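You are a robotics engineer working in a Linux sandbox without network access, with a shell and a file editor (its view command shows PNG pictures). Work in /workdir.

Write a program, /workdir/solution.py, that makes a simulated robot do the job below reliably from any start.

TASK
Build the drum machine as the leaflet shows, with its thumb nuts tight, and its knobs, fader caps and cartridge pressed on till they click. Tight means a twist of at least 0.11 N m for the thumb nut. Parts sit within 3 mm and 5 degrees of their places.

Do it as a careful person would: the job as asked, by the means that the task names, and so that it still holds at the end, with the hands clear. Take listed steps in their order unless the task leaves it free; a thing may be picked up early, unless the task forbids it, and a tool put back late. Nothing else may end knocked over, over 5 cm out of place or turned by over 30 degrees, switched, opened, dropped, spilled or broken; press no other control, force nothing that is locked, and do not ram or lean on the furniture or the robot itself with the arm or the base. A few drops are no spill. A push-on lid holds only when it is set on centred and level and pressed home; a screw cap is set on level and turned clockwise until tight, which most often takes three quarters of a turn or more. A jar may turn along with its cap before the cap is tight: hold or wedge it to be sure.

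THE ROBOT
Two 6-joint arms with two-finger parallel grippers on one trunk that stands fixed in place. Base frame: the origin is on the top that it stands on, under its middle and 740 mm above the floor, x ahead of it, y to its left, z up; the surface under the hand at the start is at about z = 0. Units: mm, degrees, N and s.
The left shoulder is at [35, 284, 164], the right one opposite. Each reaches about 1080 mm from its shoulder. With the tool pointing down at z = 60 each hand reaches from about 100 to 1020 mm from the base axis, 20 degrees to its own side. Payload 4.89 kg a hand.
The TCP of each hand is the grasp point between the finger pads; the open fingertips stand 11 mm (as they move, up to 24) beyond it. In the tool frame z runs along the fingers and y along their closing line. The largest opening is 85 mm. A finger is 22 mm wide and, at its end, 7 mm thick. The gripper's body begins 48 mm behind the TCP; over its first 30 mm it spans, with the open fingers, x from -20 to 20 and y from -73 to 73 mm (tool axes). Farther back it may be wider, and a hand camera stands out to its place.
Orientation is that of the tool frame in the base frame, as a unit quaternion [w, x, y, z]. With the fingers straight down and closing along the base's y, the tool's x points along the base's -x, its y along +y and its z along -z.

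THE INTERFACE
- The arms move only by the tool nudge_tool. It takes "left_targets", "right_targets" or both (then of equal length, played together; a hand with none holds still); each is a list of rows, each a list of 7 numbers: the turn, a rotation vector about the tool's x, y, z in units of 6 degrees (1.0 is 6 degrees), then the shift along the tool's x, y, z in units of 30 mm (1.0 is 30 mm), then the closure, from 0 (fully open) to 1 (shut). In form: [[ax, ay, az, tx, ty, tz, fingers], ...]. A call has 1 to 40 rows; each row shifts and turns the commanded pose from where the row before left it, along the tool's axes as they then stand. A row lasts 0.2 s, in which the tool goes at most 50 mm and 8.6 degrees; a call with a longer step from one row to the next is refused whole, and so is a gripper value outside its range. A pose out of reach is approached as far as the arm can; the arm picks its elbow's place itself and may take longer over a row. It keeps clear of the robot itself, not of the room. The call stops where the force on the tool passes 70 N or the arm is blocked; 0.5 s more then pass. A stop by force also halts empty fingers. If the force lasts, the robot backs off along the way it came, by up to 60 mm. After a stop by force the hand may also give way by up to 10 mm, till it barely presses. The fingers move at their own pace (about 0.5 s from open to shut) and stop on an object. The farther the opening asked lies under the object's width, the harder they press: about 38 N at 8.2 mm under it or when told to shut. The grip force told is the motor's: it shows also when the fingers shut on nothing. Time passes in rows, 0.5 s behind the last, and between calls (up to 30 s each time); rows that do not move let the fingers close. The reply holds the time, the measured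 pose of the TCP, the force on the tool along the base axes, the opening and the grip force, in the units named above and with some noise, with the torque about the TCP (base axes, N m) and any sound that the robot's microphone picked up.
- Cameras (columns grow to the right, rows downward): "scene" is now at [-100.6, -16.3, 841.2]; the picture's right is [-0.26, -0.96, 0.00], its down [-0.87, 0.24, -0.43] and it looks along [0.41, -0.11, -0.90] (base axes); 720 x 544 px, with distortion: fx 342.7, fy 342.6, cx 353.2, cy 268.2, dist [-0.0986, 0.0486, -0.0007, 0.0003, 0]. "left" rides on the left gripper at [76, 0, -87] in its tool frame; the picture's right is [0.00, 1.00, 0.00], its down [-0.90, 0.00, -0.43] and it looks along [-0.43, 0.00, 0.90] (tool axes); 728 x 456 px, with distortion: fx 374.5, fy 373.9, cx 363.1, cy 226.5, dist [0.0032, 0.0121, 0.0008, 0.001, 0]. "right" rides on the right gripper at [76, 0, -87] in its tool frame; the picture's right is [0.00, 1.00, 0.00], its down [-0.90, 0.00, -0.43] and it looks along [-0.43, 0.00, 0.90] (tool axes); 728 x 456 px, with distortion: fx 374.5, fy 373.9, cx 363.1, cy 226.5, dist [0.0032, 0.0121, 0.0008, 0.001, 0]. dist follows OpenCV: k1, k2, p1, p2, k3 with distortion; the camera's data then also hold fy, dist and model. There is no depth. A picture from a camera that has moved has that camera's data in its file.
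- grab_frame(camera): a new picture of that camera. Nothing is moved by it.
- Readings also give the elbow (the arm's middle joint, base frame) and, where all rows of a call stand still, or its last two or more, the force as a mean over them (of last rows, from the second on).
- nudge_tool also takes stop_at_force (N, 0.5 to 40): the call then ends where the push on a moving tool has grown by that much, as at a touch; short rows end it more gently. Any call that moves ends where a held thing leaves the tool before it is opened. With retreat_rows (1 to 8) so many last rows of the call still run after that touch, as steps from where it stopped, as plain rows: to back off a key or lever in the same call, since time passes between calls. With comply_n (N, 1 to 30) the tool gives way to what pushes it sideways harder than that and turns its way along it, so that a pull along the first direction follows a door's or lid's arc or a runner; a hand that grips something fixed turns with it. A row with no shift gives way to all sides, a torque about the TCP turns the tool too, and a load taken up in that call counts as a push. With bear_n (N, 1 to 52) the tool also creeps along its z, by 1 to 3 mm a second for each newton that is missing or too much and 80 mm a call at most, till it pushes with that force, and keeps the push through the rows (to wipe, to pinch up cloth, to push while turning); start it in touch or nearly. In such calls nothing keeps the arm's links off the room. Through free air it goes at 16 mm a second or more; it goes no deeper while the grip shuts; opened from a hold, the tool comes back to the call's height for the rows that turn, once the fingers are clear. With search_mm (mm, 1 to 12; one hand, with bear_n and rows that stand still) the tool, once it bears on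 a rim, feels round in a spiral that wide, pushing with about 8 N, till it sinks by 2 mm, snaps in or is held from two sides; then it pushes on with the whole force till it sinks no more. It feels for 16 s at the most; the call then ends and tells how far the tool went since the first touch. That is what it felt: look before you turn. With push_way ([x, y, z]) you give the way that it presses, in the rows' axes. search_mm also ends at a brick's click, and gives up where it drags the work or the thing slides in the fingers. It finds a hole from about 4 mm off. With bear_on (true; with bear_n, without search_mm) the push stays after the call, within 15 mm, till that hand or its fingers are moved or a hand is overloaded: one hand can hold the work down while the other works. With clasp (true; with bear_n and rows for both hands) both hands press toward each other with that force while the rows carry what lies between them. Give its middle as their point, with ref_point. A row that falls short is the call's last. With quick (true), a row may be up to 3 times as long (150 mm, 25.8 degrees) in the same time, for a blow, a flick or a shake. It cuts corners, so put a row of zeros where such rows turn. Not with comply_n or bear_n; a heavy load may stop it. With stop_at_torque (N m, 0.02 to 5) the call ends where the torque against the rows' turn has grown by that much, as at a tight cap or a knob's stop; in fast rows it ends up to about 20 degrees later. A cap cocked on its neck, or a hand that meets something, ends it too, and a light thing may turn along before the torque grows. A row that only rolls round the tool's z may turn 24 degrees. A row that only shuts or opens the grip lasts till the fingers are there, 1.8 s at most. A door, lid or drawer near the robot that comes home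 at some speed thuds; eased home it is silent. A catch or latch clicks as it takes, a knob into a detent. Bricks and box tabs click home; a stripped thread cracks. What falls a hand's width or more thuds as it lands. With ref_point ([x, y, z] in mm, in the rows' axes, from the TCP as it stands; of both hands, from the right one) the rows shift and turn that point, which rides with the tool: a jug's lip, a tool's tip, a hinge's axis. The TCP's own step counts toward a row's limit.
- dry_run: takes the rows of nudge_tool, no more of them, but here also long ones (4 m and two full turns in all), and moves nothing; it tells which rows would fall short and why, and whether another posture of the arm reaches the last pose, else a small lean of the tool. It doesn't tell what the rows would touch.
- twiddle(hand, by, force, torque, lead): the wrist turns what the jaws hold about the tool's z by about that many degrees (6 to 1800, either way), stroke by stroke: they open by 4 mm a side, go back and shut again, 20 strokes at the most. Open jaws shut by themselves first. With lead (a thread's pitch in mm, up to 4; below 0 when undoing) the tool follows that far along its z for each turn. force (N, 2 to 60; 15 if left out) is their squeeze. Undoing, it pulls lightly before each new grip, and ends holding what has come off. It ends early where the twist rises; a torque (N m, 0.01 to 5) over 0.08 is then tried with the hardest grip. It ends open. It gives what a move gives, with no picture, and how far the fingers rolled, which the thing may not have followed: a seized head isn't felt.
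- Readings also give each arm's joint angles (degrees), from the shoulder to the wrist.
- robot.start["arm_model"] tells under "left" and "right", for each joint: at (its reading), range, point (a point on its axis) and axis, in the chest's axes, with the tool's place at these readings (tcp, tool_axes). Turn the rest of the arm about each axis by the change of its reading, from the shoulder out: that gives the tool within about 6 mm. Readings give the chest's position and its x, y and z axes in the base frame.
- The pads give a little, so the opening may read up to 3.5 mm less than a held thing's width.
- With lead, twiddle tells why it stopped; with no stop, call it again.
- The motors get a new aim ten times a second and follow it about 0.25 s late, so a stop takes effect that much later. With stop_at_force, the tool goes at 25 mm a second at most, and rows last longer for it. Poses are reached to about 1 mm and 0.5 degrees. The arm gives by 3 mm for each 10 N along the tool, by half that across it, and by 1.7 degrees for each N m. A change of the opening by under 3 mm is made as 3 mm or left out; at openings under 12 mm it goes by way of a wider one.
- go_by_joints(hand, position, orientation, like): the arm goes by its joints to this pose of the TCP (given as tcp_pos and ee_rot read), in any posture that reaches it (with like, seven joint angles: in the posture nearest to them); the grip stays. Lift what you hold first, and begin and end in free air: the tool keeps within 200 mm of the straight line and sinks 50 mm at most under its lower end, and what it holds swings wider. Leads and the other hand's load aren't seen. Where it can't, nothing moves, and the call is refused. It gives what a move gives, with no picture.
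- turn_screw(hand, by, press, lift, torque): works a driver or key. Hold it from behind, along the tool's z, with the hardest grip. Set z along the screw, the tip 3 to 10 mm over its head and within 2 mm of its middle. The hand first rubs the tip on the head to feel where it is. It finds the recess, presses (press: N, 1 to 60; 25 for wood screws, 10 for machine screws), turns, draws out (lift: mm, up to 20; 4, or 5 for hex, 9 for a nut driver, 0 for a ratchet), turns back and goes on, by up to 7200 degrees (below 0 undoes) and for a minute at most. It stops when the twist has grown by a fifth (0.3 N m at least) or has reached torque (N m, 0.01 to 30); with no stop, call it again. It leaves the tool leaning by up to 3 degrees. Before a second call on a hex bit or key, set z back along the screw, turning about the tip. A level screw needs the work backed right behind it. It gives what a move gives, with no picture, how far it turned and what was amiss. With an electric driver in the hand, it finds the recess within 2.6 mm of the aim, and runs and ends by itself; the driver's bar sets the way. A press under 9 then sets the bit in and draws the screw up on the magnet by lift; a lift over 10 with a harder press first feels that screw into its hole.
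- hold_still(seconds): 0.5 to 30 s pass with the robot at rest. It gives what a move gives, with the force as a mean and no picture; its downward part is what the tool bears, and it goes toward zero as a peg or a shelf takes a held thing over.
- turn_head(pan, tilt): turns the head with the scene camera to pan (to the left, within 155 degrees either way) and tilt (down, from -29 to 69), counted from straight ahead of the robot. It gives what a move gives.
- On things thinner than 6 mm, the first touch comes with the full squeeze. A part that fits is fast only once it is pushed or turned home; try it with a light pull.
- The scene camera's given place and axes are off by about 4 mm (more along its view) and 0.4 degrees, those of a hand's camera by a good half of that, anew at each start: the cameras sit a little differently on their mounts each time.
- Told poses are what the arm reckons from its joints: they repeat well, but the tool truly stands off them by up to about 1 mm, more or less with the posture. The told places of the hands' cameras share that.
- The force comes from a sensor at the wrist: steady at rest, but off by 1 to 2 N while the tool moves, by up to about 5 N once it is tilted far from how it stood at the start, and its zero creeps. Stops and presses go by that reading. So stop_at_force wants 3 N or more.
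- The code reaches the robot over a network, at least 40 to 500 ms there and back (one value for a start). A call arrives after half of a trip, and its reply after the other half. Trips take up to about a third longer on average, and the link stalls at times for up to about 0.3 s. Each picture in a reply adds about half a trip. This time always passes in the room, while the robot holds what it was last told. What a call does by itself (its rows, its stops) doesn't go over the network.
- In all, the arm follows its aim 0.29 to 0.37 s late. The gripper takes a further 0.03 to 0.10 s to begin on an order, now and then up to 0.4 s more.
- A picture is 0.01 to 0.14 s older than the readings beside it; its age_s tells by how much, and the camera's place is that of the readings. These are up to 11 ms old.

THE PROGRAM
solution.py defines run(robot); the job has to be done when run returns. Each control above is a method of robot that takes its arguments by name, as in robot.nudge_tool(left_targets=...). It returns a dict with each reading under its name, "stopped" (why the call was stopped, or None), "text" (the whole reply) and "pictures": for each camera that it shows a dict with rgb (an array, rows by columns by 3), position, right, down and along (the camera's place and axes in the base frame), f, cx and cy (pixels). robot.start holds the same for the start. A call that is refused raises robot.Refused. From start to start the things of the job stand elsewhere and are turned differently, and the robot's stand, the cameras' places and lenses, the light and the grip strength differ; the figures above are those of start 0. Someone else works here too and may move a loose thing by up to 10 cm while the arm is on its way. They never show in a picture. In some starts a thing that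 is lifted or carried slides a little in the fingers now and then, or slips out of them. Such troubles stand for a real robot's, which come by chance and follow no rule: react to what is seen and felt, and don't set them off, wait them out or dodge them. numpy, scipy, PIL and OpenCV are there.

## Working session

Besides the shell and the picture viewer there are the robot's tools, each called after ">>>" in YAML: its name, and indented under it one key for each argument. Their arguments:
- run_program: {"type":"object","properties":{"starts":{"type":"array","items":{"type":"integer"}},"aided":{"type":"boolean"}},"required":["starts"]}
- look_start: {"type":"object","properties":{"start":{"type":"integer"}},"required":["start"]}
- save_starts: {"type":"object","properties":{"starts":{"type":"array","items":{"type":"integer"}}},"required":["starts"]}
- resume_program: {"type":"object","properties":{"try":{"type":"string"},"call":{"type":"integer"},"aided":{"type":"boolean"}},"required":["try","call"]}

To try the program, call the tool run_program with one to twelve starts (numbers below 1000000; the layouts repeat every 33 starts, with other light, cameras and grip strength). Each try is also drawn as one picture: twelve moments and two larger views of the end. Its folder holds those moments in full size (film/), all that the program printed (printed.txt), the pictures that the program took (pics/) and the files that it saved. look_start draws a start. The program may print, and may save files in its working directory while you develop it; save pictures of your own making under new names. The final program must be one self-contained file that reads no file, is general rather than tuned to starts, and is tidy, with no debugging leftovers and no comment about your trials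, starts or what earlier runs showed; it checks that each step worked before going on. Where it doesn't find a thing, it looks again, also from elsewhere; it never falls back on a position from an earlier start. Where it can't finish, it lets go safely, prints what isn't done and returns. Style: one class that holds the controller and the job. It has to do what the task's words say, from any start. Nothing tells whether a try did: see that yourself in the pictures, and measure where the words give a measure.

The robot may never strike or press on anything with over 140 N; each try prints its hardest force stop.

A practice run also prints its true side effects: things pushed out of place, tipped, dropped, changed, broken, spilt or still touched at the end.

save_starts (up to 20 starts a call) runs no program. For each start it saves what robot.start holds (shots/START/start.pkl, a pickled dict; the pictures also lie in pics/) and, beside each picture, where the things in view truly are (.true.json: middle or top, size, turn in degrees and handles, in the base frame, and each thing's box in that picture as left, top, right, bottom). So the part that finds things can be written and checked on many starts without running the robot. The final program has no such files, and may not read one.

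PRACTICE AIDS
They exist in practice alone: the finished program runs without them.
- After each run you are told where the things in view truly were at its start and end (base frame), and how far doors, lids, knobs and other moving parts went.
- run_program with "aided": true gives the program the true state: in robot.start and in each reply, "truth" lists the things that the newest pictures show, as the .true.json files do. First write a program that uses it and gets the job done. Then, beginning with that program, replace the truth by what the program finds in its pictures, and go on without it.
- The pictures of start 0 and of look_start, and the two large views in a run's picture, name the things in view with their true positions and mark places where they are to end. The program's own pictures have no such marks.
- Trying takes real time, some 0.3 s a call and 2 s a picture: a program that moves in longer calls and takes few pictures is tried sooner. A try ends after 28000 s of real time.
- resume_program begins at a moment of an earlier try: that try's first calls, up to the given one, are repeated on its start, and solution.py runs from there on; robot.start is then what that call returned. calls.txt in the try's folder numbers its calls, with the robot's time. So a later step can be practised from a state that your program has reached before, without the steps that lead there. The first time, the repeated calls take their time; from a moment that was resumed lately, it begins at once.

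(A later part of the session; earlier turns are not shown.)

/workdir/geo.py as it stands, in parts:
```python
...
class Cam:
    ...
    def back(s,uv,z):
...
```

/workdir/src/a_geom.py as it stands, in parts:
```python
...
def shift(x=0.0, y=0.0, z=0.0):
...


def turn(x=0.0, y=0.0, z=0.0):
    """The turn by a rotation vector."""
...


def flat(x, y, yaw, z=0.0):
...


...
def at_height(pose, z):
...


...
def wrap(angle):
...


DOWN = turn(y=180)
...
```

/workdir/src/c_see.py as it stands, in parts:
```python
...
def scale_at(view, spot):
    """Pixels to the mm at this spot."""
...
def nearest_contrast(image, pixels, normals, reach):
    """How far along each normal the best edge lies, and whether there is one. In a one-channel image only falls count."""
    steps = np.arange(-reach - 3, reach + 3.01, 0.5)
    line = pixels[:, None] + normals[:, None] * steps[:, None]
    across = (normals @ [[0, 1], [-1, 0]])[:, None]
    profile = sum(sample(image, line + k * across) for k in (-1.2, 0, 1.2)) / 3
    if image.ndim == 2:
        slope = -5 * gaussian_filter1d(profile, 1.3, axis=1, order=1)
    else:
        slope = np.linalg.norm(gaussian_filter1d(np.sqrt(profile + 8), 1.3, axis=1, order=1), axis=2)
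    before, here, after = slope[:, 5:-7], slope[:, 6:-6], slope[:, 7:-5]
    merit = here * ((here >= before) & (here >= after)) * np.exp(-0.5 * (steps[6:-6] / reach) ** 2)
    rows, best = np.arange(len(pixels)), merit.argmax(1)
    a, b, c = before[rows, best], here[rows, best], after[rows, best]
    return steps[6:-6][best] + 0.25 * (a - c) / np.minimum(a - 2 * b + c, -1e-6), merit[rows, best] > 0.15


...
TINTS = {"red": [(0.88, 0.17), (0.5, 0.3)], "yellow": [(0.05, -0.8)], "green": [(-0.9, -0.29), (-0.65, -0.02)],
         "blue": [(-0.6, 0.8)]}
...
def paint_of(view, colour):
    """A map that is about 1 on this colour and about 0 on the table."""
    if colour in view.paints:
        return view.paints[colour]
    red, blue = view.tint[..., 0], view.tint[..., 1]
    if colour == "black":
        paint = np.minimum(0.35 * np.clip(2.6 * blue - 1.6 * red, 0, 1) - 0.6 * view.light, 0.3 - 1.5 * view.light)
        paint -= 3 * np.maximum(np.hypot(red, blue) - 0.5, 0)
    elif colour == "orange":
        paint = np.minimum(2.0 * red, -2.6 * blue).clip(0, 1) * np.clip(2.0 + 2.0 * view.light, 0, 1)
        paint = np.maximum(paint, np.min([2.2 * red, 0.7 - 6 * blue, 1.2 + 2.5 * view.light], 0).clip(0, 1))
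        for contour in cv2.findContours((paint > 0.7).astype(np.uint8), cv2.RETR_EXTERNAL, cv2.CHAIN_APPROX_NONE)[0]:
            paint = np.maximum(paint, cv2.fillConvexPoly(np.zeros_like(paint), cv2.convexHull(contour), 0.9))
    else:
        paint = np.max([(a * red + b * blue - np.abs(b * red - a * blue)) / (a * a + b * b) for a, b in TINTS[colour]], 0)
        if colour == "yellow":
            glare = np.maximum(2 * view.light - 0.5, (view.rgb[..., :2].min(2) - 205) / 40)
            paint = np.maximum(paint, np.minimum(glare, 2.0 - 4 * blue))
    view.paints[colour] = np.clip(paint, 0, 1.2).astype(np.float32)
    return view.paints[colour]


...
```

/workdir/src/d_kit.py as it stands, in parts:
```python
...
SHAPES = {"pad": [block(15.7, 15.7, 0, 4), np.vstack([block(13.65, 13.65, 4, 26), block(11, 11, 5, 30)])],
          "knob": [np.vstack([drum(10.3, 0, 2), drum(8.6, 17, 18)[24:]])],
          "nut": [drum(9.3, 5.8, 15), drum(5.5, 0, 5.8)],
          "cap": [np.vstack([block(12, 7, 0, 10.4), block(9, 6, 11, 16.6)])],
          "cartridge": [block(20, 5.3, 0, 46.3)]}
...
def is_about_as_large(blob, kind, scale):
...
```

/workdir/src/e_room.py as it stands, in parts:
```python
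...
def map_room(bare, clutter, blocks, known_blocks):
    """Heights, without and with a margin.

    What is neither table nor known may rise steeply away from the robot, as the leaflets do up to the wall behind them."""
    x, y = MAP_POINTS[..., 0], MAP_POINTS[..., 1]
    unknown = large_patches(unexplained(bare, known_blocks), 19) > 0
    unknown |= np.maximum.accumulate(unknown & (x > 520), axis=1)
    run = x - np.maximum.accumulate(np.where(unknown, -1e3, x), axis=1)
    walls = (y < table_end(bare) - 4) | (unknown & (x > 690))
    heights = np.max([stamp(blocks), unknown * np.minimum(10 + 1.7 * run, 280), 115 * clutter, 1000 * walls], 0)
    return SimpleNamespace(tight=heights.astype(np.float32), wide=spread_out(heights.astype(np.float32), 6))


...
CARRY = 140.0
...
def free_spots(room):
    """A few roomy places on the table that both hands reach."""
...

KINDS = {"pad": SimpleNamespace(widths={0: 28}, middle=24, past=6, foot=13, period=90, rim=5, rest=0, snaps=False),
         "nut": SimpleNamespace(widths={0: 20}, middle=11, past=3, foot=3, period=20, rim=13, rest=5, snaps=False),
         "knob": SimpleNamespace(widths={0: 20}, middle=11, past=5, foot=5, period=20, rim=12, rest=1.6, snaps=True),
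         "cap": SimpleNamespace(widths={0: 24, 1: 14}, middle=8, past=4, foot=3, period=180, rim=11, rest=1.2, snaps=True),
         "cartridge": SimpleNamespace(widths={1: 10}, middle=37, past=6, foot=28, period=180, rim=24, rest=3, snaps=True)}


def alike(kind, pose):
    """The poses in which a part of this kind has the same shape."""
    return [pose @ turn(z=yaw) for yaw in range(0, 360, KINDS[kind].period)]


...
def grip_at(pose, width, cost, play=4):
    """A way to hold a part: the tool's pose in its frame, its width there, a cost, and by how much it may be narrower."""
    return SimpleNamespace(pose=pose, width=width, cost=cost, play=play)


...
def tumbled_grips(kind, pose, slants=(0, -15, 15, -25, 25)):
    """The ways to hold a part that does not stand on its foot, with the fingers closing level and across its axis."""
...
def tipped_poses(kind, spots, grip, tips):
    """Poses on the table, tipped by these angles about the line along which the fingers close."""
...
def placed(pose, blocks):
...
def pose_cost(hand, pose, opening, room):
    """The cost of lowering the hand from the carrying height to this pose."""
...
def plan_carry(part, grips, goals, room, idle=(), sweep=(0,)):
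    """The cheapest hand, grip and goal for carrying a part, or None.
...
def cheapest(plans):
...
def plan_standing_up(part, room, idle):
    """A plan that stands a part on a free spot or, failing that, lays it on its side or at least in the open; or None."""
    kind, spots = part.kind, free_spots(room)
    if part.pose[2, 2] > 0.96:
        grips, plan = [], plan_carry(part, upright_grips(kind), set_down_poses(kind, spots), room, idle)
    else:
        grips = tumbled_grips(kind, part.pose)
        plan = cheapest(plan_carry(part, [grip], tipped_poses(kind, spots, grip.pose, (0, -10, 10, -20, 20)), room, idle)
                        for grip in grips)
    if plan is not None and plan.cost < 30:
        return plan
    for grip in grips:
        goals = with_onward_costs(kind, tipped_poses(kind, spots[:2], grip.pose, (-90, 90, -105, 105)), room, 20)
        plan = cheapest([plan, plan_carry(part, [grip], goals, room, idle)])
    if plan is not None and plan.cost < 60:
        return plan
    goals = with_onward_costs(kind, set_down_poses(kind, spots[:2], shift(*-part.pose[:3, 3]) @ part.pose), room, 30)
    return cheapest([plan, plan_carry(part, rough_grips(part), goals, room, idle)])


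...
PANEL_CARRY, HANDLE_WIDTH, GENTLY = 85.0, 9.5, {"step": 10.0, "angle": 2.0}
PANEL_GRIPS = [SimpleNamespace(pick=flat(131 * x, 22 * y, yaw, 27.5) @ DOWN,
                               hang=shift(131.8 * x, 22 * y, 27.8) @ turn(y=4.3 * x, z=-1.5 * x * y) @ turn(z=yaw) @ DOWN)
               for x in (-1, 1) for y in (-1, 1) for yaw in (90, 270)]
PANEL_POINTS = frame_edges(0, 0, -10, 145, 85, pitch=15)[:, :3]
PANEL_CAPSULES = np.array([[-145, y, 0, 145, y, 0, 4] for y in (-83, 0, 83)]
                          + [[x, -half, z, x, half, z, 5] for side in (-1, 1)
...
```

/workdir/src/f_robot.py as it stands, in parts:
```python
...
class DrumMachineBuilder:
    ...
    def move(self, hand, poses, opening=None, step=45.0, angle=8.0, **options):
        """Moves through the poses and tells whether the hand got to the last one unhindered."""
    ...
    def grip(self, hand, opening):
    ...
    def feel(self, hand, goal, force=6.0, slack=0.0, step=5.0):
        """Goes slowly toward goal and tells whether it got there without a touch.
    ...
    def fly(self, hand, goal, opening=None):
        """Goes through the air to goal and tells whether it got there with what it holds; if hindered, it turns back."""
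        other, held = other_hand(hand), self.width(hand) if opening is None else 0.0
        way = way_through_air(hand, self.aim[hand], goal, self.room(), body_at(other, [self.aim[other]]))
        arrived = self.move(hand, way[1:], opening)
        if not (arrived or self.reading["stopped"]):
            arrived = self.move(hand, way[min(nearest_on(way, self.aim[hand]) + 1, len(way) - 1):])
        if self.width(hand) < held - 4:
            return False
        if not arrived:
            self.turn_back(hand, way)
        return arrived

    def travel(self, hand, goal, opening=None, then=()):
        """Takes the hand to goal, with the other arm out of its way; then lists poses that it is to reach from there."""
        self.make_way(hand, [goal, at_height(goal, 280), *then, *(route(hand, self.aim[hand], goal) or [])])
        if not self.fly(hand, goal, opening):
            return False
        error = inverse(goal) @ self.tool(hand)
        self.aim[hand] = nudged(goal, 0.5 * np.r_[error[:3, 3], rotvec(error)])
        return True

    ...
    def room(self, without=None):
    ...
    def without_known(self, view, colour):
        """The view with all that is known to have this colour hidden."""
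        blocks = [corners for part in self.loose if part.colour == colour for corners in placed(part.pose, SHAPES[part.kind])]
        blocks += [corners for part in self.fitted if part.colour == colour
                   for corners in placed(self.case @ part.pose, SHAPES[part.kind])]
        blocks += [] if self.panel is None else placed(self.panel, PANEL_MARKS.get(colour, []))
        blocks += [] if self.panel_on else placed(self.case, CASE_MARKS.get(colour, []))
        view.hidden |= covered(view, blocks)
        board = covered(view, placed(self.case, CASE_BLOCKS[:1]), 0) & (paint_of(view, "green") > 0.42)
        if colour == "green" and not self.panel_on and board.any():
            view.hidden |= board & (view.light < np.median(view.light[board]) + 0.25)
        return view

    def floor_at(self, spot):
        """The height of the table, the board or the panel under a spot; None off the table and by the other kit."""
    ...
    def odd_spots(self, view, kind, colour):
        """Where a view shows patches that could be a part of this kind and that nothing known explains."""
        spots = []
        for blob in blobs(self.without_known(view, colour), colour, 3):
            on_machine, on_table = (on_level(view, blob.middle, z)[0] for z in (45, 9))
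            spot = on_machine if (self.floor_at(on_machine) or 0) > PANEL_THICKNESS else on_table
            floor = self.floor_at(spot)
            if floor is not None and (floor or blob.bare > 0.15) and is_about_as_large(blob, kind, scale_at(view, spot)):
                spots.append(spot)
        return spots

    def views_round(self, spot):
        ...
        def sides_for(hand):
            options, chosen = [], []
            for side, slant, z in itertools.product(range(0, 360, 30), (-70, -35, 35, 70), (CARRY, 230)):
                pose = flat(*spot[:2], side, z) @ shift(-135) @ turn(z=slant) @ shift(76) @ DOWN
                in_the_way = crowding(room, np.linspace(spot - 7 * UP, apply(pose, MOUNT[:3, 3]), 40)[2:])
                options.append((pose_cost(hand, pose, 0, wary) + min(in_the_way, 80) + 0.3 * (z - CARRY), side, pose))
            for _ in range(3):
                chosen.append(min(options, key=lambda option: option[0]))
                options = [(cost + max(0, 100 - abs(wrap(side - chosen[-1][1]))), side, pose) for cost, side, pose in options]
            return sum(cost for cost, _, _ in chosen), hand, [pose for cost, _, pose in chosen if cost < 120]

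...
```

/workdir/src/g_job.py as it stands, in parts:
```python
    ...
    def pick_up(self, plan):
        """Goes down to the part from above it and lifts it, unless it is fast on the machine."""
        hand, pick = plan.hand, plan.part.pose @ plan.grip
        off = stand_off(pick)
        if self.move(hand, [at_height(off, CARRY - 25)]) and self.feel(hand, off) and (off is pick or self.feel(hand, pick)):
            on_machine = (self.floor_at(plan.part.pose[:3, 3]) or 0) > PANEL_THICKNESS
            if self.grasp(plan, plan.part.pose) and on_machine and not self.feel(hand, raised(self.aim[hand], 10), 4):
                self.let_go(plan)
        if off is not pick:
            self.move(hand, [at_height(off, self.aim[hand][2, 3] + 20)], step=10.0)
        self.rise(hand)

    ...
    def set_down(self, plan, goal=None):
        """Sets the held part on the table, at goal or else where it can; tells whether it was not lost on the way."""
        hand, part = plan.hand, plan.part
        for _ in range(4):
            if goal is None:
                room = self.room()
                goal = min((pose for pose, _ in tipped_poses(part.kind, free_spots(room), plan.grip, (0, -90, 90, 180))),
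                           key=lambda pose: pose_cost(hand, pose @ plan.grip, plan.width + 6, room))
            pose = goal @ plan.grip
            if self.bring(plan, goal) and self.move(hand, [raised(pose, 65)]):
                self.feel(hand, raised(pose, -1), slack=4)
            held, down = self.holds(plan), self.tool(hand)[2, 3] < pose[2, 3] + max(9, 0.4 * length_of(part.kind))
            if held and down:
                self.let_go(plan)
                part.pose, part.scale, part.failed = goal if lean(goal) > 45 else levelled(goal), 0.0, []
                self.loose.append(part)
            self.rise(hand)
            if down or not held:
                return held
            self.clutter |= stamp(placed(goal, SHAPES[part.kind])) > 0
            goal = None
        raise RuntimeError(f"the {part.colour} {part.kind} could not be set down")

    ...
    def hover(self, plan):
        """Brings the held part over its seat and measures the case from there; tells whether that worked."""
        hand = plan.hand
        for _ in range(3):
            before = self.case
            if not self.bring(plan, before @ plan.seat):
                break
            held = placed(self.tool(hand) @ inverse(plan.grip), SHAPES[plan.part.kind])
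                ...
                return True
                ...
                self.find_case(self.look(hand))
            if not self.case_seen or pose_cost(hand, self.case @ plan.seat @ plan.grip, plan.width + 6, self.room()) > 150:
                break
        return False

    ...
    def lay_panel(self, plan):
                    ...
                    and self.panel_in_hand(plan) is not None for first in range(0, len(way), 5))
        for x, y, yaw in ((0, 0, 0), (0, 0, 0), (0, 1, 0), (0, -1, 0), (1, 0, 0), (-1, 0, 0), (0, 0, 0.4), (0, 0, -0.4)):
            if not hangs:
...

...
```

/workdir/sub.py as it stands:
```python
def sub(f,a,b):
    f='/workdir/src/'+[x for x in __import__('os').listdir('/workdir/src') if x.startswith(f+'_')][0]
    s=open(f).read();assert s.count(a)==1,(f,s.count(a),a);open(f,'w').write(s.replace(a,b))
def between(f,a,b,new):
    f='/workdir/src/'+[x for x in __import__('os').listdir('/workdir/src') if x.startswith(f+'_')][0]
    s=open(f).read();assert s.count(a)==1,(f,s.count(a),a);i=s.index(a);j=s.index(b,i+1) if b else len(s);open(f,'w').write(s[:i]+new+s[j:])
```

```bash
cd /workdir && cat > s1.py <<'EOF'
from sub import *
sub('c','''"""How far along each normal the best edge lies, and whether there is one. In a one-channel image only falls count."""''','''"""How far along each normal the best edge lies, and whether there is one. In a single channel only falls count."""''')
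sub('c','''        paint = np.max([(a * red + b * blue - np.abs(b * red - a * blue)) / (a * a + b * b) for a, b in TINTS[colour]], 0)''','''        paint = np.max([(a * red + b * blue - np.abs(b * red - a * blue)) / (a * a + b * b)
                        for a, b in TINTS[colour]], 0)''')
sub('e','''What is neither table nor known may rise steeply away from the robot, as the leaflets do up to the wall behind them."""''','''What is neither table nor known may rise steeply away from the robot, as the leaflets do, up to the far wall."""''')
between('e','''KINDS = {"pad"''','''def alike(''','''KINDS = {
    "pad": SimpleNamespace(widths={0: 28}, middle=24, past=6, foot=13, period=90, rim=5, rest=0, snaps=False),
    "nut": SimpleNamespace(widths={0: 20}, middle=11, past=3, foot=3, period=20, rim=13, rest=5, snaps=False),
    "knob": SimpleNamespace(widths={0: 20}, middle=11, past=5, foot=5, period=20, rim=12, rest=1.6, snaps=True),
    "cap": SimpleNamespace(widths={0: 24, 1: 14}, middle=8, past=4, foot=3, period=180, rim=11, rest=1.2, snaps=True),
    "cartridge": SimpleNamespace(widths={1: 10}, middle=37, past=6, foot=28, period=180, rim=24, rest=3, snaps=True),
}


''')
sub('e','''"""A way to hold a part: the tool's pose in its frame, its width there, a cost, and by how much it may be narrower."""''','''"""A way to hold a part: the tool's pose in its frame, its width there, a cost, and how much narrower it may be."""''')
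sub('e','''"""A plan that stands a part on a free spot or, failing that, lays it on its side or at least in the open; or None."""''','''"""A plan that stands a part on a free spot, or else lays it on its side or at least in the open; or None."""''')
sub('e','''        grips = tumbled_grips(kind, part.pose)
        plan = cheapest(plan_carry(part, [grip], tipped_poses(kind, spots, grip.pose, (0, -10, 10, -20, 20)), room, idle)
''','''        grips, tips = tumbled_grips(kind, part.pose), (0, -10, 10, -20, 20)
        plan = cheapest(plan_carry(part, [grip], tipped_poses(kind, spots, grip.pose, tips), room, idle)
''')
between('e','''PANEL_GRIPS = [''','''PANEL_POINTS =''','''PANEL_GRIPS = [
    SimpleNamespace(pick=flat(131 * x, 22 * y, yaw, 27.5) @ DOWN,
                    hang=shift(131.8 * x, 22 * y, 27.8) @ turn(y=4.3 * x, z=-1.5 * x * y) @ turn(z=yaw) @ DOWN)
    for x in (-1, 1) for y in (-1, 1) for yaw in (90, 270)]
''')
sub('f','''"""Goes through the air to goal and tells whether it got there with what it holds; if hindered, it turns back."""''','''"""Goes through the air to goal and tells whether it got there with its load; if hindered, it turns back."""''')
sub('f','''"""Takes the hand to goal, with the other arm out of its way; then lists poses that it is to reach from there."""''','''"""Takes the hand to goal, with the other arm out of its way and clear of the poses that it then goes on to."""''')
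sub('f','''        blocks = [corners for part in self.loose if part.colour == colour for corners in placed(part.pose, SHAPES[part.kind])]
''','''        blocks = [corners for part in self.loose if part.colour == colour
                  for corners in placed(part.pose, SHAPES[part.kind])]
''')
sub('f','''            floor = self.floor_at(spot)
            if floor is not None and (floor or blob.bare > 0.15) and is_about_as_large(blob, kind, scale_at(view, spot)):''','''            floor, scale = self.floor_at(spot), scale_at(view, spot)
            if floor is not None and (floor or blob.bare > 0.15) and is_about_as_large(blob, kind, scale):''')
sub('f','''                options = [(cost + max(0, 100 - abs(wrap(side - chosen[-1][1]))), side, pose) for cost, side, pose in options]''','''                options = [(cost + max(0, 100 - abs(wrap(side - chosen[-1][1]))), side, pose)
                           for cost, side, pose in options]''')
sub('g','''        if self.move(hand, [at_height(off, CARRY - 25)]) and self.feel(hand, off) and (off is pick or self.feel(hand, pick)):
''','''        down = self.move(hand, [at_height(off, CARRY - 25)]) and self.feel(hand, off)
        if down and (off is pick or self.feel(hand, pick)):
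''')
sub('g','''                goal = min((pose for pose, _ in tipped_poses(part.kind, free_spots(room), plan.grip, (0, -90, 90, 180))),
                           key=lambda pose: pose_cost(hand, pose @ plan.grip, plan.width + 6, room))''','''                goals = [pose for pose, _ in tipped_poses(part.kind, free_spots(room), plan.grip, (0, -90, 90, 180))]
                goal = min(goals, key=lambda pose: pose_cost(hand, pose @ plan.grip, plan.width + 6, room))''')
sub('g','''            if not self.case_seen or pose_cost(hand, self.case @ plan.seat @ plan.grip, plan.width + 6, self.room()) > 150:''','''            goal = self.case @ plan.seat @ plan.grip
            if not self.case_seen or pose_cost(hand, goal, plan.width + 6, self.room()) > 150:''')
sub('g','''        for x, y, yaw in ((0, 0, 0), (0, 0, 0), (0, 1, 0), (0, -1, 0), (1, 0, 0), (-1, 0, 0), (0, 0, 0.4), (0, 0, -0.4)):''','''        for x, y, yaw in PANEL_OFFSETS:''')
sub('e','''PANEL_POINTS = frame''','''PANEL_OFFSETS = ((0, 0, 0), (0, 0, 0), (0, 1, 0), (0, -1, 0), (1, 0, 0), (-1, 0, 0), (0, 0, 0.4), (0, 0, -0.4))
PANEL_POINTS = frame''')
EOF
python3 s1.py && awk 'length>120{print FILENAME":"FNR": "length": "$0}' src/[a-g]*.py; sed -i '1i """Builds the drum machine: pads, panel, thumb nuts, knobs, fader caps and cartridge, in the leaflet'"'"'s order."""\n' src/a_geom.py; head -5 src/a_geom.py; ./build.sh dev; grep -n "truth" src/[a-g]*.py
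```

```text
"""Builds the drum machine: pads, panel, thumb nuts, knobs, fader caps and cartridge, in the leaflet's order."""

import functools
import itertools
from types import SimpleNamespace
```

>>> run_program:
  starts: [100,101,102,103,104,105,106,107,108,109,110,111]

```text
start 100: the program ran to its end; ended at 1569 s after 498 calls; force stops 0; side effects: none; picture: runs/038_start100/film.png
truly, at the start (base frame, mm): drum machine case middle [299.0, -229.0, 25.0], turned -91.0 degrees; red pad middle [268.0, 73.0, 15.0], turned 44.0 degrees; red pad middle [613.0, 90.0, 15.0], turned 93.0 degrees; yellow pad middle [172.0, -189.0, 15.0], turned 67.0 degrees; yellow pad middle [347.0, 129.0, 15.0], turned 62.0 degrees; green pad middle [408.0, 37.0, 15.0], turned 64.0 degrees; green pad middle [111.0, -160.0, 15.0], turned 173.0 degrees; blue pad middle [128.0, -72.0, 15.0], turned -74.0 degrees; blue pad middle [445.0, 154.0, 15.0], turned -75.0 degrees; top panel middle [301.0, -536.0, 18.0], turned 24.0 degrees; thumb nut middle [248.0, 207.0, 8.0], turned 102.0 degrees; thumb nut middle [537.0, 82.0, 8.0], turned 166.0 degrees; thumb nut middle [395.0, -37.0, 8.0], turned -42.0 degrees; thumb nut middle [327.0, 21.0, 8.0], turned -2.0 degrees; red knob middle [486.0, -20.0, 9.0], turned 43.0 degrees; yellow knob middle [215.0, -5.0, 9.0], turned 158.0 degrees
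truly, at the end (base frame, mm): drum machine case middle [298.0, -229.0, 25.0], turned -91.0 degrees; red pad middle [244.0, -136.0, 29.0], turned -1.0 degrees; red pad middle [288.0, -137.0, 29.0], turned 89.0 degrees; yellow pad middle [244.0, -181.0, 29.0], turned 89.0 degrees; yellow pad middle [287.0, -181.0, 29.0], turned -1.0 degrees; green pad middle [244.0, -225.0, 29.0], turned -1.0 degrees; green pad middle [287.0, -226.0, 29.0], turned 179.0 degrees; blue pad middle [287.0, -269.0, 29.0], turned -90.0 degrees; blue pad middle [243.0, -269.0, 29.0], turned -91.0 degrees; top panel middle [298.0, -230.0, 52.0], turned -90.0 degrees; thumb nut middle [370.0, -100.0, 44.0], turned 42.0 degrees; thumb nut middle [367.0, -360.0, 44.0], turned 101.0 degrees; thumb nut middle [227.0, -358.0, 44.0], turned -163.0 degrees; thumb nut middle [230.0, -99.0, 44.0], turned -37.0 degrees; red knob middle [349.0, -138.0, 47.0], turned 33.0 degrees; yellow knob middle [349.0, -182.0, 47.0], turned 167.0 degrees
The drum machine is built.

start 101: the program ran to its end; ended at 1731 s after 503 calls; force stops 0; side effects: none; picture: runs/038_start101/film.png
truly, at the start (base frame, mm): drum machine case middle [324.0, -157.0, 25.0], turned -89.0 degrees; red pad middle [75.0, -59.0, 15.0], turned -167.0 degrees; red pad middle [387.0, 213.0, 15.0], turned 60.0 degrees; yellow pad middle [511.0, 194.0, 15.0], turned 95.0 degrees; yellow pad middle [450.0, 209.0, 15.0], turned -71.0 degrees; green pad middle [75.0, 130.0, 15.0], turned -22.0 degrees; green pad middle [141.0, -186.0, 15.0], turned -104.0 degrees; blue pad middle [385.0, 149.0, 15.0], turned 52.0 degrees; blue pad middle [243.0, 186.0, 15.0], turned 22.0 degrees; top panel middle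 [315.0, -534.0, 18.0], turned -41.0 degrees; thumb nut middle [104.0, 58.0, 8.0], turned -61.0 degrees; thumb nut middle [293.0, 165.0, 8.0], turned 114.0 degrees; thumb nut middle [365.0, 77.0, 8.0], turned 142.0 degrees; thumb nut middle [417.0, 91.0, 8.0], turned -18.0 degrees; red knob middle [484.0, 18.0, 9.0], turned 123.0 degrees; yellow knob middle [245.0, 35.0, 9.0], turned 36.0 degrees
truly, at the end (base frame, mm): drum machine case middle [323.0, -157.0, 25.0], turned -89.0 degrees; red pad middle [266.0, -66.0, 29.0], turned 91.0 degrees; red pad middle [310.0, -65.0, 29.0], turned 1.0 degrees; yellow pad middle [267.0, -109.0, 29.0], turned 91.0 degrees; yellow pad middle [311.0, -109.0, 29.0], turned -89.0 degrees; green pad middle [312.0, -153.0, 29.0], turned -89.0 degrees; green pad middle [268.0, -153.0, 29.0], turned -89.0 degrees; blue pad middle [268.0, -197.0, 29.0], turned 1.0 degrees; blue pad middle [313.0, -197.0, 29.0], turned 2.0 degrees; top panel middle [323.0, -157.0, 52.0], turned -89.0 degrees; thumb nut middle [250.0, -28.0, 44.0], turned -81.0 degrees; thumb nut middle [395.0, -285.0, 44.0], turned 51.0 degrees; thumb nut middle [255.0, -288.0, 44.0], turned 85.0 degrees; thumb nut middle [390.0, -25.0, 44.0], turned -62.0 degrees; red knob middle [371.0, -64.0, 47.0], turned 113.0 degrees; yellow knob middle [372.0, -108.0, 47.0], turned 27.0 degrees
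The drum machine is built.

start 102: the program ran to its end; ended at 1720 s after 541 calls; force stops 0; side effects: none; picture: runs/038_start102/film.png
truly, at the start (base frame, mm): drum machine case middle [313.0, -100.0, 25.0], turned -90.0 degrees; red pad middle [83.0, 139.0, 15.0], turned -63.0 degrees; red pad middle [290.0, 144.0, 15.0], turned -115.0 degrees; yellow pad middle [291.0, 201.0, 15.0], turned -86.0 degrees; yellow pad middle [377.0, 152.0, 15.0], turned -50.0 degrees; green pad middle [148.0, 217.0, 15.0], turned 28.0 degrees; green pad middle [244.0, 312.0, 15.0], turned 70.0 degrees; blue pad middle [456.0, 300.0, 15.0], turned -104.0 degrees; blue pad middle [531.0, 155.0, 15.0], turned 169.0 degrees; top panel middle [267.0, -469.0, 18.0], turned -105.0 degrees; thumb nut middle [493.0, -53.0, 8.0], turned 119.0 degrees; thumb nut middle [577.0, 231.0, 8.0], turned 163.0 degrees; thumb nut middle [219.0, 174.0, 8.0], turned -37.0 degrees; thumb nut middle [154.0, 136.0, 8.0], turned 99.0 degrees; red knob middle [474.0, 111.0, 9.0], turned 49.0 degrees; yellow knob middle [180.0, -76.0, 9.0], turned 121.0 degrees
truly, at the end (base frame, mm): drum machine case middle [311.0, -99.0, 25.0], turned -90.0 degrees; red pad middle [300.0, -7.0, 29.0], turned -90.0 degrees; red pad middle [256.0, -7.0, 29.0], turned -90.0 degrees; yellow pad middle [300.0, -50.0, 29.0], turned -90.0 degrees; yellow pad middle [256.0, -51.0, 29.0], turned -90.0 degrees; green pad middle [300.0, -95.0, 29.0], turned 1.0 degrees; green pad middle [256.0, -95.0, 29.0], turned 1.0 degrees; blue pad middle [301.0, -139.0, 29.0], turned -90.0 degrees; blue pad middle [257.0, -139.0, 29.0], turned -179.0 degrees; top panel middle [312.0, -98.0,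 52.0], turned -90.0 degrees; thumb nut middle [240.0, 31.0, 44.0], turned 77.0 degrees; thumb nut middle [382.0, -228.0, 44.0], turned 79.0 degrees; thumb nut middle [242.0, -229.0, 44.0], turned -97.0 degrees; thumb nut middle [380.0, 32.0, 44.0], turned 77.0 degrees; red knob middle [360.0, -6.0, 47.0], turned 42.0 degrees; yellow knob middle [361.0, -50.0, 47.0], turned 133.0 degrees
The drum machine is built.

start 103: the program ran to its end; ended at 2011 s after 600 calls; force stops 0; side effects: none; picture: runs/038_start103/film.png
truly, at the start (base frame, mm): drum machine case middle [313.0, -250.0, 25.0], turned -90.0 degrees; red pad middle [76.0, -67.0, 15.0], turned 139.0 degrees; red pad middle [336.0, 153.0, 15.0], turned 153.0 degrees; yellow pad middle [355.0, 72.0, 15.0], turned -19.0 degrees; yellow pad middle [560.0, 81.0, 15.0], turned 27.0 degrees; green pad middle [135.0, 53.0, 15.0], turned 156.0 degrees; green pad middle [61.0, -178.0, 15.0], turned 78.0 degrees; blue pad middle [231.0, 27.0, 15.0], turned -128.0 degrees; blue pad middle [346.0, -30.0, 15.0], turned 75.0 degrees; top panel middle [297.0, -555.0, 18.0], turned 164.0 degrees; thumb nut middle [169.0, -237.0, 8.0], turned -98.0 degrees; thumb nut middle [105.0, 110.0, 8.0], turned -110.0 degrees; thumb nut middle [193.0, -184.0, 8.0], turned 123.0 degrees; thumb nut middle [492.0, -262.0, 8.0], turned 40.0 degrees; red knob middle [458.0, -44.0, 9.0], turned -9.0 degrees; yellow knob middle [505.0, 16.0, 9.0], turned 13.0 degrees
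truly, at the end (base frame, mm): drum machine case middle [311.0, -249.0, 25.0], turned -90.0 degrees; red pad middle [300.0, -157.0, 29.0], turned 90.0 degrees; red pad middle [255.0, -157.0, 29.0], turned 90.0 degrees; yellow pad middle [255.0, -200.0, 29.0], turned -90.0 degrees; yellow pad middle [300.0, -201.0, 29.0], turned 0.0 degrees; green pad middle [256.0, -244.0, 29.0], turned 180.0 degrees; green pad middle [300.0, -245.0, 29.0], turned 90.0 degrees; blue pad middle [255.0, -288.0, 29.0], turned 179.0 degrees; blue pad middle [300.0, -288.0, 29.0], turned 90.0 degrees; top panel middle [310.0, -249.0, 52.0], turned -90.0 degrees; thumb nut middle [241.0, -119.0, 44.0], turned -118.0 degrees; thumb nut middle [381.0, -119.0, 44.0], turned 155.0 degrees; thumb nut middle [241.0, -379.0, 44.0], turned 89.0 degrees; thumb nut middle [381.0, -379.0, 44.0], turned -2.0 degrees; red knob middle [361.0, -157.0, 47.0], turned -21.0 degrees; yellow knob middle [361.0, -201.0, 47.0], turned -21.0 degrees
The drum machine is built.

start 104: the program ran to its end; ended at 1685 s after 523 calls; force stops 0; side effects: none; picture: runs/038_start104/film.png
truly, at the start (base frame, mm): drum machine case middle [321.0, -299.0, 25.0], turned -91.0 degrees; red pad middle [187.0, -257.0, 15.0], turned -41.0 degrees; red pad middle [389.0, -101.0, 15.0], turned 175.0 degrees; yellow pad middle [496.0, 69.0, 15.0], turned 101.0 degrees; yellow pad middle [502.0, 141.0, 15.0], turned -69.0 degrees; green pad middle [99.0, 27.0, 15.0], turned 0.0 degrees; green pad middle [359.0, 26.0, 15.0], turned -109.0 degrees; blue pad middle [151.0, -197.0, 15.0], turned 80.0 degrees; blue pad middle [227.0, -81.0, 15.0], turned 134.0 degrees; top panel middle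 [318.0, -654.0, 18.0], turned -7.0 degrees; thumb nut middle [108.0, -108.0, 8.0], turned 38.0 degrees; thumb nut middle [575.0, -65.0, 8.0], turned 175.0 degrees; thumb nut middle [513.0, -2.0, 8.0], turned 70.0 degrees; thumb nut middle [278.0, 118.0, 8.0], turned -30.0 degrees; red knob middle [305.0, -54.0, 9.0], turned 172.0 degrees; yellow knob middle [462.0, -152.0, 9.0], turned -38.0 degrees
truly, at the end (base frame, mm): drum machine case middle [317.0, -299.0, 25.0], turned -90.0 degrees; red pad middle [262.0, -207.0, 29.0], turned 0.0 degrees; red pad middle [305.0, -207.0, 29.0], turned -180.0 degrees; yellow pad middle [262.0, -251.0, 29.0], turned 90.0 degrees; yellow pad middle [306.0, -252.0, 29.0], turned -90.0 degrees; green pad middle [262.0, -295.0, 29.0], turned 0.0 degrees; green pad middle [305.0, -296.0, 29.0], turned -90.0 degrees; blue pad middle [306.0, -339.0, 29.0], turned 90.0 degrees; blue pad middle [261.0, -339.0, 29.0], turned 90.0 degrees; top panel middle [317.0, -299.0, 52.0], turned -90.0 degrees; thumb nut middle [247.0, -169.0, 44.0], turned -26.0 degrees; thumb nut middle [387.0, -429.0, 44.0], turned 91.0 degrees; thumb nut middle [387.0, -169.0, 44.0], turned 33.0 degrees; thumb nut middle [247.0, -429.0, 44.0], turned -89.0 degrees; red knob middle [367.0, -207.0, 47.0], turned 145.0 degrees; yellow knob middle [367.0, -251.0, 47.0], turned -46.0 degrees
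The drum machine is built.

start 105: the program ran to its end; ended at 1846 s after 552 calls; force stops 0; side effects: none; picture: runs/038_start105/film.png
truly, at the start (base frame, mm): drum machine case middle [315.0, -116.0, 25.0], turned -88.0 degrees; red pad middle [215.0, 255.0, 15.0], turned -74.0 degrees; red pad middle [111.0, 108.0, 15.0], turned -71.0 degrees; yellow pad middle [424.0, 80.0, 15.0], turned -134.0 degrees; yellow pad middle [336.0, 235.0, 15.0], turned 67.0 degrees; green pad middle [171.0, -106.0, 15.0], turned 132.0 degrees; green pad middle [458.0, 153.0, 15.0], turned -40.0 degrees; blue pad middle [111.0, -9.0, 15.0], turned -96.0 degrees; blue pad middle [290.0, 316.0, 15.0], turned 17.0 degrees; top panel middle [270.0, -494.0, 18.0], turned -117.0 degrees; thumb nut middle [49.0, 103.0, 8.0], turned -99.0 degrees; thumb nut middle [313.0, 118.0, 8.0], turned 36.0 degrees; thumb nut middle [189.0, 154.0, 8.0], turned 97.0 degrees; thumb nut middle [32.0, 306.0, 8.0], turned -143.0 degrees; red knob middle [501.0, 336.0, 9.0], turned 124.0 degrees; yellow knob middle [525.0, 143.0, 9.0], turned -177.0 degrees
truly, at the end (base frame, mm): drum machine case middle [312.0, -118.0, 25.0], turned -88.0 degrees; red pad middle [297.0, -26.0, 29.0], turned -87.0 degrees; red pad middle [253.0, -29.0, 29.0], turned -88.0 degrees; yellow pad middle [299.0, -71.0, 29.0], turned -178.0 degrees; yellow pad middle [255.0, -73.0, 29.0], turned 92.0 degrees; green pad middle [301.0, -114.0, 29.0], turned 92.0 degrees; green pad middle [257.0, -116.0, 29.0], turned -88.0 degrees; blue pad middle [259.0, -161.0, 29.0], turned -88.0 degrees; blue pad middle [302.0, -159.0, 29.0], turned 2.0 degrees; top panel middle [311.0, -118.0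, 52.0], turned -88.0 degrees; thumb nut middle [387.0, -245.0, 44.0], turned -122.0 degrees; thumb nut middle [247.0, -251.0, 44.0], turned -43.0 degrees; thumb nut middle [376.0, 15.0, 44.0], turned 35.0 degrees; thumb nut middle [236.0, 9.0, 44.0], turned 154.0 degrees; red knob middle [358.0, -24.0, 47.0], turned 117.0 degrees; yellow knob middle [360.0, -68.0, 47.0], turned 175.0 degrees
The drum machine is built.

start 106: the program ran to its end; ended at 1726 s after 517 calls; force stops 0; side effects: none; picture: runs/038_start106/film.png
truly, at the start (base frame, mm): drum machine case middle [325.0, -243.0, 25.0], turned -93.0 degrees; red pad middle [470.0, 163.0, 15.0], turned -109.0 degrees; red pad middle [51.0, 132.0, 15.0], turned -137.0 degrees; yellow pad middle [201.0, 154.0, 15.0], turned 156.0 degrees; yellow pad middle [177.0, 259.0, 15.0], turned -141.0 degrees; green pad middle [77.0, -124.0, 15.0], turned 155.0 degrees; green pad middle [142.0, -117.0, 15.0], turned 38.0 degrees; blue pad middle [265.0, 91.0, 15.0], turned 15.0 degrees; blue pad middle [474.0, -110.0, 15.0], turned -8.0 degrees; top panel middle [421.0, -595.0, 18.0], turned -68.0 degrees; thumb nut middle [136.0, -219.0, 8.0], turned -54.0 degrees; thumb nut middle [321.0, 159.0, 8.0], turned 177.0 degrees; thumb nut middle [492.0, 24.0, 8.0], turned 33.0 degrees; thumb nut middle [334.0, 47.0, 8.0], turned -51.0 degrees; red knob middle [557.0, 70.0, 9.0], turned -98.0 degrees; yellow knob middle [429.0, 76.0, 9.0], turned 113.0 degrees
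truly, at the end (base frame, mm): drum machine case middle [323.0, -242.0, 25.0], turned -93.0 degrees; red pad middle [318.0, -149.0, 29.0], turned -93.0 degrees; red pad middle [274.0, -148.0, 29.0], turned -93.0 degrees; yellow pad middle [316.0, -194.0, 29.0], turned 177.0 degrees; yellow pad middle [272.0, -191.0, 29.0], turned 177.0 degrees; green pad middle [269.0, -235.0, 29.0], turned 87.0 degrees; green pad middle [313.0, -237.0, 29.0], turned -3.0 degrees; blue pad middle [266.0, -278.0, 29.0], turned -3.0 degrees; blue pad middle [311.0, -281.0, 29.0], turned -3.0 degrees; top panel middle [324.0, -242.0, 52.0], turned -93.0 degrees; thumb nut middle [261.0, -108.0, 44.0], turned -79.0 degrees; thumb nut middle [400.0, -116.0, 44.0], turned 109.0 degrees; thumb nut middle [386.0, -376.0, 44.0], turned -34.0 degrees; thumb nut middle [246.0, -368.0, 44.0], turned -113.0 degrees; red knob middle [378.0, -153.0, 47.0], turned -134.0 degrees; yellow knob middle [376.0, -197.0, 47.0], turned 80.0 degrees
The drum machine is built.

start 107: the program ran to its end; ended at 1790 s after 512 calls; force stops 0; side effects: none; picture: runs/038_start107/film.png
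truly, at the start (base frame, mm): drum machine case middle [313.0, -200.0, 25.0], turned -90.0 degrees; red pad middle [307.0, 5.0, 15.0], turned 66.0 degrees; red pad middle [133.0, 107.0, 15.0], turned 60.0 degrees; yellow pad middle [435.0, 111.0, 15.0], turned 10.0 degrees; yellow pad middle [433.0, 0.0, 15.0], turned 141.0 degrees; green pad middle [503.0, 125.0, 15.0], turned 81.0 degrees; green pad middle [174.0, -173.0, 15.0], turned -97.0 degrees; blue pad middle [257.0, 118.0, 15.0], turned 90.0 degrees; blue pad middle [261.0, 230.0, 15.0], turned -113.0 degrees; top panel middle [300.0, -554.0, 18.0], turned 155.0 degrees; thumb nut middle [261.0, 166.0, 8.0], turned -164.0 degrees; thumb nut middle [237.0, 5.0, 8.0], turned -150.0 degrees; thumb nut middle [449.0, -86.0, 8.0], turned 107.0 degrees; thumb nut middle [534.0, 70.0, 8.0], turned 130.0 degrees; red knob middle [163.0, -9.0, 9.0], turned 40.0 degrees; yellow knob middle [429.0, -204.0, 9.0], turned 174.0 degrees
truly, at the end (base frame, mm): drum machine case middle [311.0, -200.0, 25.0], turned -90.0 degrees; red pad middle [256.0, -109.0, 29.0], turned 90.0 degrees; red pad middle [300.0, -108.0, 29.0], turned 0.0 degrees; yellow pad middle [300.0, -153.0, 29.0], turned 0.0 degrees; yellow pad middle [256.0, -152.0, 29.0], turned -180.0 degrees; green pad middle [256.0, -197.0, 29.0], turned 91.0 degrees; green pad middle [300.0, -197.0, 29.0], turned -90.0 degrees; blue pad middle [301.0, -241.0, 29.0], turned 0.0 degrees; blue pad middle [257.0, -241.0, 29.0], turned -90.0 degrees; top panel middle [311.0, -200.0, 52.0], turned -90.0 degrees; thumb nut middle [381.0, -70.0, 44.0], turned 129.0 degrees; thumb nut middle [382.0, -330.0, 44.0], turned 164.0 degrees; thumb nut middle [242.0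, -331.0, 44.0], turned 47.0 degrees; thumb nut middle [241.0, -71.0, 44.0], turned 78.0 degrees; red knob middle [361.0, -108.0, 47.0], turned 52.0 degrees; yellow knob middle [361.0, -152.0, 47.0], turned 165.0 degrees
The drum machine is built.

start 108: the program ran to its end; ended at 1785 s after 554 calls; force stops 0; side effects: none; picture: runs/038_start108/film.png
truly, at the start (base frame, mm): drum machine case middle [324.0, -215.0, 25.0], turned -91.0 degrees; red pad middle [261.0, 26.0, 15.0], turned 135.0 degrees; red pad middle [73.0, -101.0, 15.0], turned -83.0 degrees; yellow pad middle [99.0, 51.0, 15.0], turned 109.0 degrees; yellow pad middle [360.0, 193.0, 15.0], turned -153.0 degrees; green pad middle [461.0, 158.0, 15.0], turned -96.0 degrees; green pad middle [127.0, -87.0, 15.0], turned 87.0 degrees; blue pad middle [218.0, 212.0, 15.0], turned -79.0 degrees; blue pad middle [531.0, 219.0, 15.0], turned -33.0 degrees; top panel middle [302.0, -562.0, 18.0], turned -150.0 degrees; thumb nut middle [355.0, 74.0, 8.0], turned 122.0 degrees; thumb nut middle [526.0, 35.0, 8.0], turned 144.0 degrees; thumb nut middle [476.0, -6.0, 8.0], turned -159.0 degrees; thumb nut middle [427.0, 102.0, 8.0], turned 13.0 degrees; red knob middle [131.0, 131.0, 9.0], turned 39.0 degrees; yellow knob middle [568.0, 37.0, 9.0], turned 90.0 degrees
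truly, at the end (base frame, mm): drum machine case middle [323.0, -214.0, 25.0], turned -91.0 degrees; red pad middle [313.0, -122.0, 29.0], turned 89.0 degrees; red pad middle [269.0, -122.0, 29.0], turned -91.0 degrees; yellow pad middle [269.0, -166.0, 29.0], turned 89.0 degrees; yellow pad middle [313.0, -166.0, 29.0], turned 179.0 degrees; green pad middle [312.0, -210.0, 29.0], turned -91.0 degrees; green pad middle [268.0, -210.0, 29.0], turned 89.0 degrees; blue pad middle [268.0, -253.0, 29.0], turned -90.0 degrees; blue pad middle [311.0, -254.0, 29.0], turned -90.0 degrees; top panel middle [324.0, -214.0, 52.0], turned -90.0 degrees; thumb nut middle [392.0, -345.0, 44.0], turned 74.0 degrees; thumb nut middle [255.0, -83.0, 44.0], turned 163.0 degrees; thumb nut middle [252.0, -343.0, 44.0], turned 139.0 degrees; thumb nut middle [395.0, -85.0, 44.0], turned -32.0 degrees; red knob middle [374.0, -123.0, 47.0], turned 49.0 degrees; yellow knob middle [374.0, -167.0, 47.0], turned 58.0 degrees
The drum machine is built.

start 109: the program ran to its end; ended at 1110 s after 412 calls; force stops 0; side effects: none; picture: runs/038_start109/film.png
truly, at the start (base frame, mm): drum machine case middle [263.0, -150.0, 25.0], turned -90.0 degrees; red pad middle [457.0, 193.0, 15.0], turned 42.0 degrees; red pad middle [101.0, 161.0, 15.0], turned -55.0 degrees; yellow pad middle [70.0, -203.0, 15.0], turned 117.0 degrees; yellow pad middle [144.0, 65.0, 15.0], turned -84.0 degrees; green pad middle [281.0, 96.0, 15.0], turned -103.0 degrees; green pad middle [136.0, 301.0, 15.0], turned 136.0 degrees; blue pad middle [537.0, 146.0, 15.0], turned 1.0 degrees; blue pad middle [441.0, -29.0, 15.0], turned 178.0 degrees; top panel middle [277.0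, -515.0, 18.0], turned 77.0 degrees; thumb nut middle [216.0, 112.0, 8.0], turned -9.0 degrees; thumb nut middle [381.0, -23.0, 8.0], turned -48.0 degrees; thumb nut middle [346.0, 96.0, 8.0], turned -75.0 degrees; thumb nut middle [100.0, -24.0, 8.0], turned -43.0 degrees; red knob middle [385.0, -76.0, 9.0], turned -74.0 degrees; yellow knob middle [424.0, -115.0, 9.0], turned -15.0 degrees
truly, at the end (base frame, mm): drum machine case middle [263.0, -157.0, 25.0], turned -89.0 degrees; red pad middle [206.0, -66.0, 29.0], turned 1.0 degrees; red pad middle [250.0, -65.0, 29.0], turned -89.0 degrees; yellow pad middle [207.0, -109.0, 29.0], turned 91.0 degrees; yellow pad middle [251.0, -109.0, 29.0], turned -89.0 degrees; green pad middle [252.0, -153.0, 29.0], turned -89.0 degrees; green pad middle [208.0, -154.0, 29.0], turned -180.0 degrees; blue pad middle [537.0, 146.0, 15.0], turned 1.0 degrees; blue pad middle [441.0, -29.0, 15.0], turned 178.0 degrees; top panel middle [277.0, -515.0, 18.0], turned 77.0 degrees; thumb nut middle [216.0, 112.0, 8.0], turned -9.0 degrees; thumb nut middle [381.0, -23.0, 8.0], turned -48.0 degrees; thumb nut middle [346.0, 96.0, 8.0], turned -75.0 degrees; thumb nut middle [100.0, -24.0, 8.0], turned -43.0 degrees; red knob middle [385.0, -76.0, 9.0], turned -74.0 degrees; yellow knob middle [424.0, -115.0, 9.0], turned -15.0 degrees
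Stopped: no green pad was found that a hand can carry. Not done: green pad, blue pad, blue pad, panel, thumb nut, thumb nut, thumb nut, thumb nut, red knob, yellow knob, green knob, blue knob, fader cap, fader cap, cartridge.

start 110: the program ran to its end; ended at 1820 s after 563 calls; force stops 0; side effects: none; picture: runs/038_start110/film.png
truly, at the start (base frame, mm): drum machine case middle [313.0, -300.0, 25.0], turned -90.0 degrees; red pad middle [475.0, -11.0, 15.0], turned -153.0 degrees; red pad middle [292.0, 18.0, 15.0], turned -97.0 degrees; yellow pad middle [411.0, -46.0, 15.0], turned -2.0 degrees; yellow pad middle [137.0, 133.0, 15.0], turned -5.0 degrees; green pad middle [82.0, -209.0, 15.0], turned 44.0 degrees; green pad middle [141.0, -255.0, 15.0], turned -22.0 degrees; blue pad middle [103.0, 35.0, 15.0], turned 51.0 degrees; blue pad middle [397.0, 119.0, 15.0], turned 156.0 degrees; thumb nut middle [447.0, -297.0, 8.0], turned 68.0 degrees; thumb nut middle [348.0, -32.0, 8.0], turned 111.0 degrees; thumb nut middle [568.0, 32.0, 8.0], turned -62.0 degrees; red knob middle [270.0, -72.0, 9.0], turned 69.0 degrees; yellow knob middle [444.0, -240.0, 9.0], turned 37.0 degrees; green knob middle [326.0, -90.0, 9.0], turned 22.0 degrees; blue knob middle [262.0, 114.0, 9.0], turned 23.0 degrees
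truly, at the end (base frame, mm): drum machine case middle [312.0, -300.0, 25.0], turned -90.0 degrees; red pad middle [301.0, -208.0, 29.0], turned 180.0 degrees; red pad middle [257.0, -207.0, 29.0], turned -91.0 degrees; yellow pad middle [257.0, -252.0, 29.0], turned -1.0 degrees; yellow pad middle [301.0, -252.0, 29.0], turned -91.0 degrees; green pad middle [257.0, -295.0, 29.0], turned 90.0 degrees; green pad middle [301.0, -296.0, 29.0], turned 0.0 degrees; blue pad middle [257.0, -339.0, 29.0], turned 89.0 degrees; blue pad middle [301.0, -340.0, 29.0], turned 90.0 degrees; top panel middle [312.0, -300.0, 52.0], turned -90.0 degrees; thumb nut middle [242.0, -169.0, 44.0], turned -96.0 degrees; thumb nut middle [381.0, -430.0, 44.0], turned 5.0 degrees; thumb nut middle [241.0, -429.0, 44.0], turned 45.0 degrees; thumb nut middle [382.0, -170.0, 44.0], turned -109.0 degrees; red knob middle [362.0, -208.0, 47.0], turned 61.0 degrees; yellow knob middle [362.0, -252.0, 47.0], turned 25.0 degrees
The drum machine is built.

start 111: the program ran to its end; ended at 1739 s after 515 calls; force stops 0; side effects: none; picture: runs/038_start111/film.png
truly, at the start (base frame, mm): drum machine case middle [313.0, -421.0, 25.0], turned -93.0 degrees; red pad middle [447.0, -193.0, 15.0], turned 129.0 degrees; red pad middle [320.0, -162.0, 15.0], turned 69.0 degrees; yellow pad middle [182.0, -244.0, 15.0], turned 114.0 degrees; yellow pad middle [84.0, -57.0, 15.0], turned -170.0 degrees; green pad middle [383.0, -107.0, 15.0], turned 15.0 degrees; green pad middle [470.0, -64.0, 15.0], turned -50.0 degrees; blue pad middle [313.0, 6.0, 15.0], turned -148.0 degrees; blue pad middle [117.0, -121.0, 15.0], turned -165.0 degrees; top panel middle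 [189.0, -784.0, 18.0], turned -155.0 degrees; thumb nut middle [406.0, 4.0, 8.0], turned -113.0 degrees; thumb nut middle [297.0, -45.0, 8.0], turned -134.0 degrees; thumb nut middle [473.0, -273.0, 8.0], turned 100.0 degrees; thumb nut middle [579.0, -111.0, 8.0], turned 126.0 degrees; red knob middle [23.0, -98.0, 9.0], turned -22.0 degrees; yellow knob middle [253.0, -82.0, 9.0], turned -36.0 degrees
truly, at the end (base frame, mm): drum machine case middle [309.0, -419.0, 25.0], turned -94.0 degrees; red pad middle [304.0, -326.0, 29.0], turned 86.0 degrees; red pad middle [260.0, -324.0, 29.0], turned 86.0 degrees; yellow pad middle [301.0, -370.0, 29.0], turned 86.0 degrees; yellow pad middle [257.0, -367.0, 29.0], turned 176.0 degrees; green pad middle [299.0, -415.0, 29.0], turned -4.0 degrees; green pad middle [254.0, -412.0, 29.0], turned -93.0 degrees; blue pad middle [251.0, -455.0, 29.0], turned 86.0 degrees; blue pad middle [295.0, -458.0, 29.0], turned 176.0 degrees; top panel middle [309.0, -419.0, 52.0], turned -93.0 degrees; thumb nut middle [387.0, -294.0, 44.0], turned 179.0 degrees; thumb nut middle [231.0, -545.0, 44.0], turned 89.0 degrees; thumb nut middle [370.0, -554.0, 44.0], turned 22.0 degrees; thumb nut middle [247.0, -285.0, 44.0], turned 70.0 degrees; yellow knob middle [362.0, -375.0, 47.0], turned -93.0 degrees; green knob middle [359.0, -419.0, 47.0], turned 170.0 degrees
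The drum machine is built.
```

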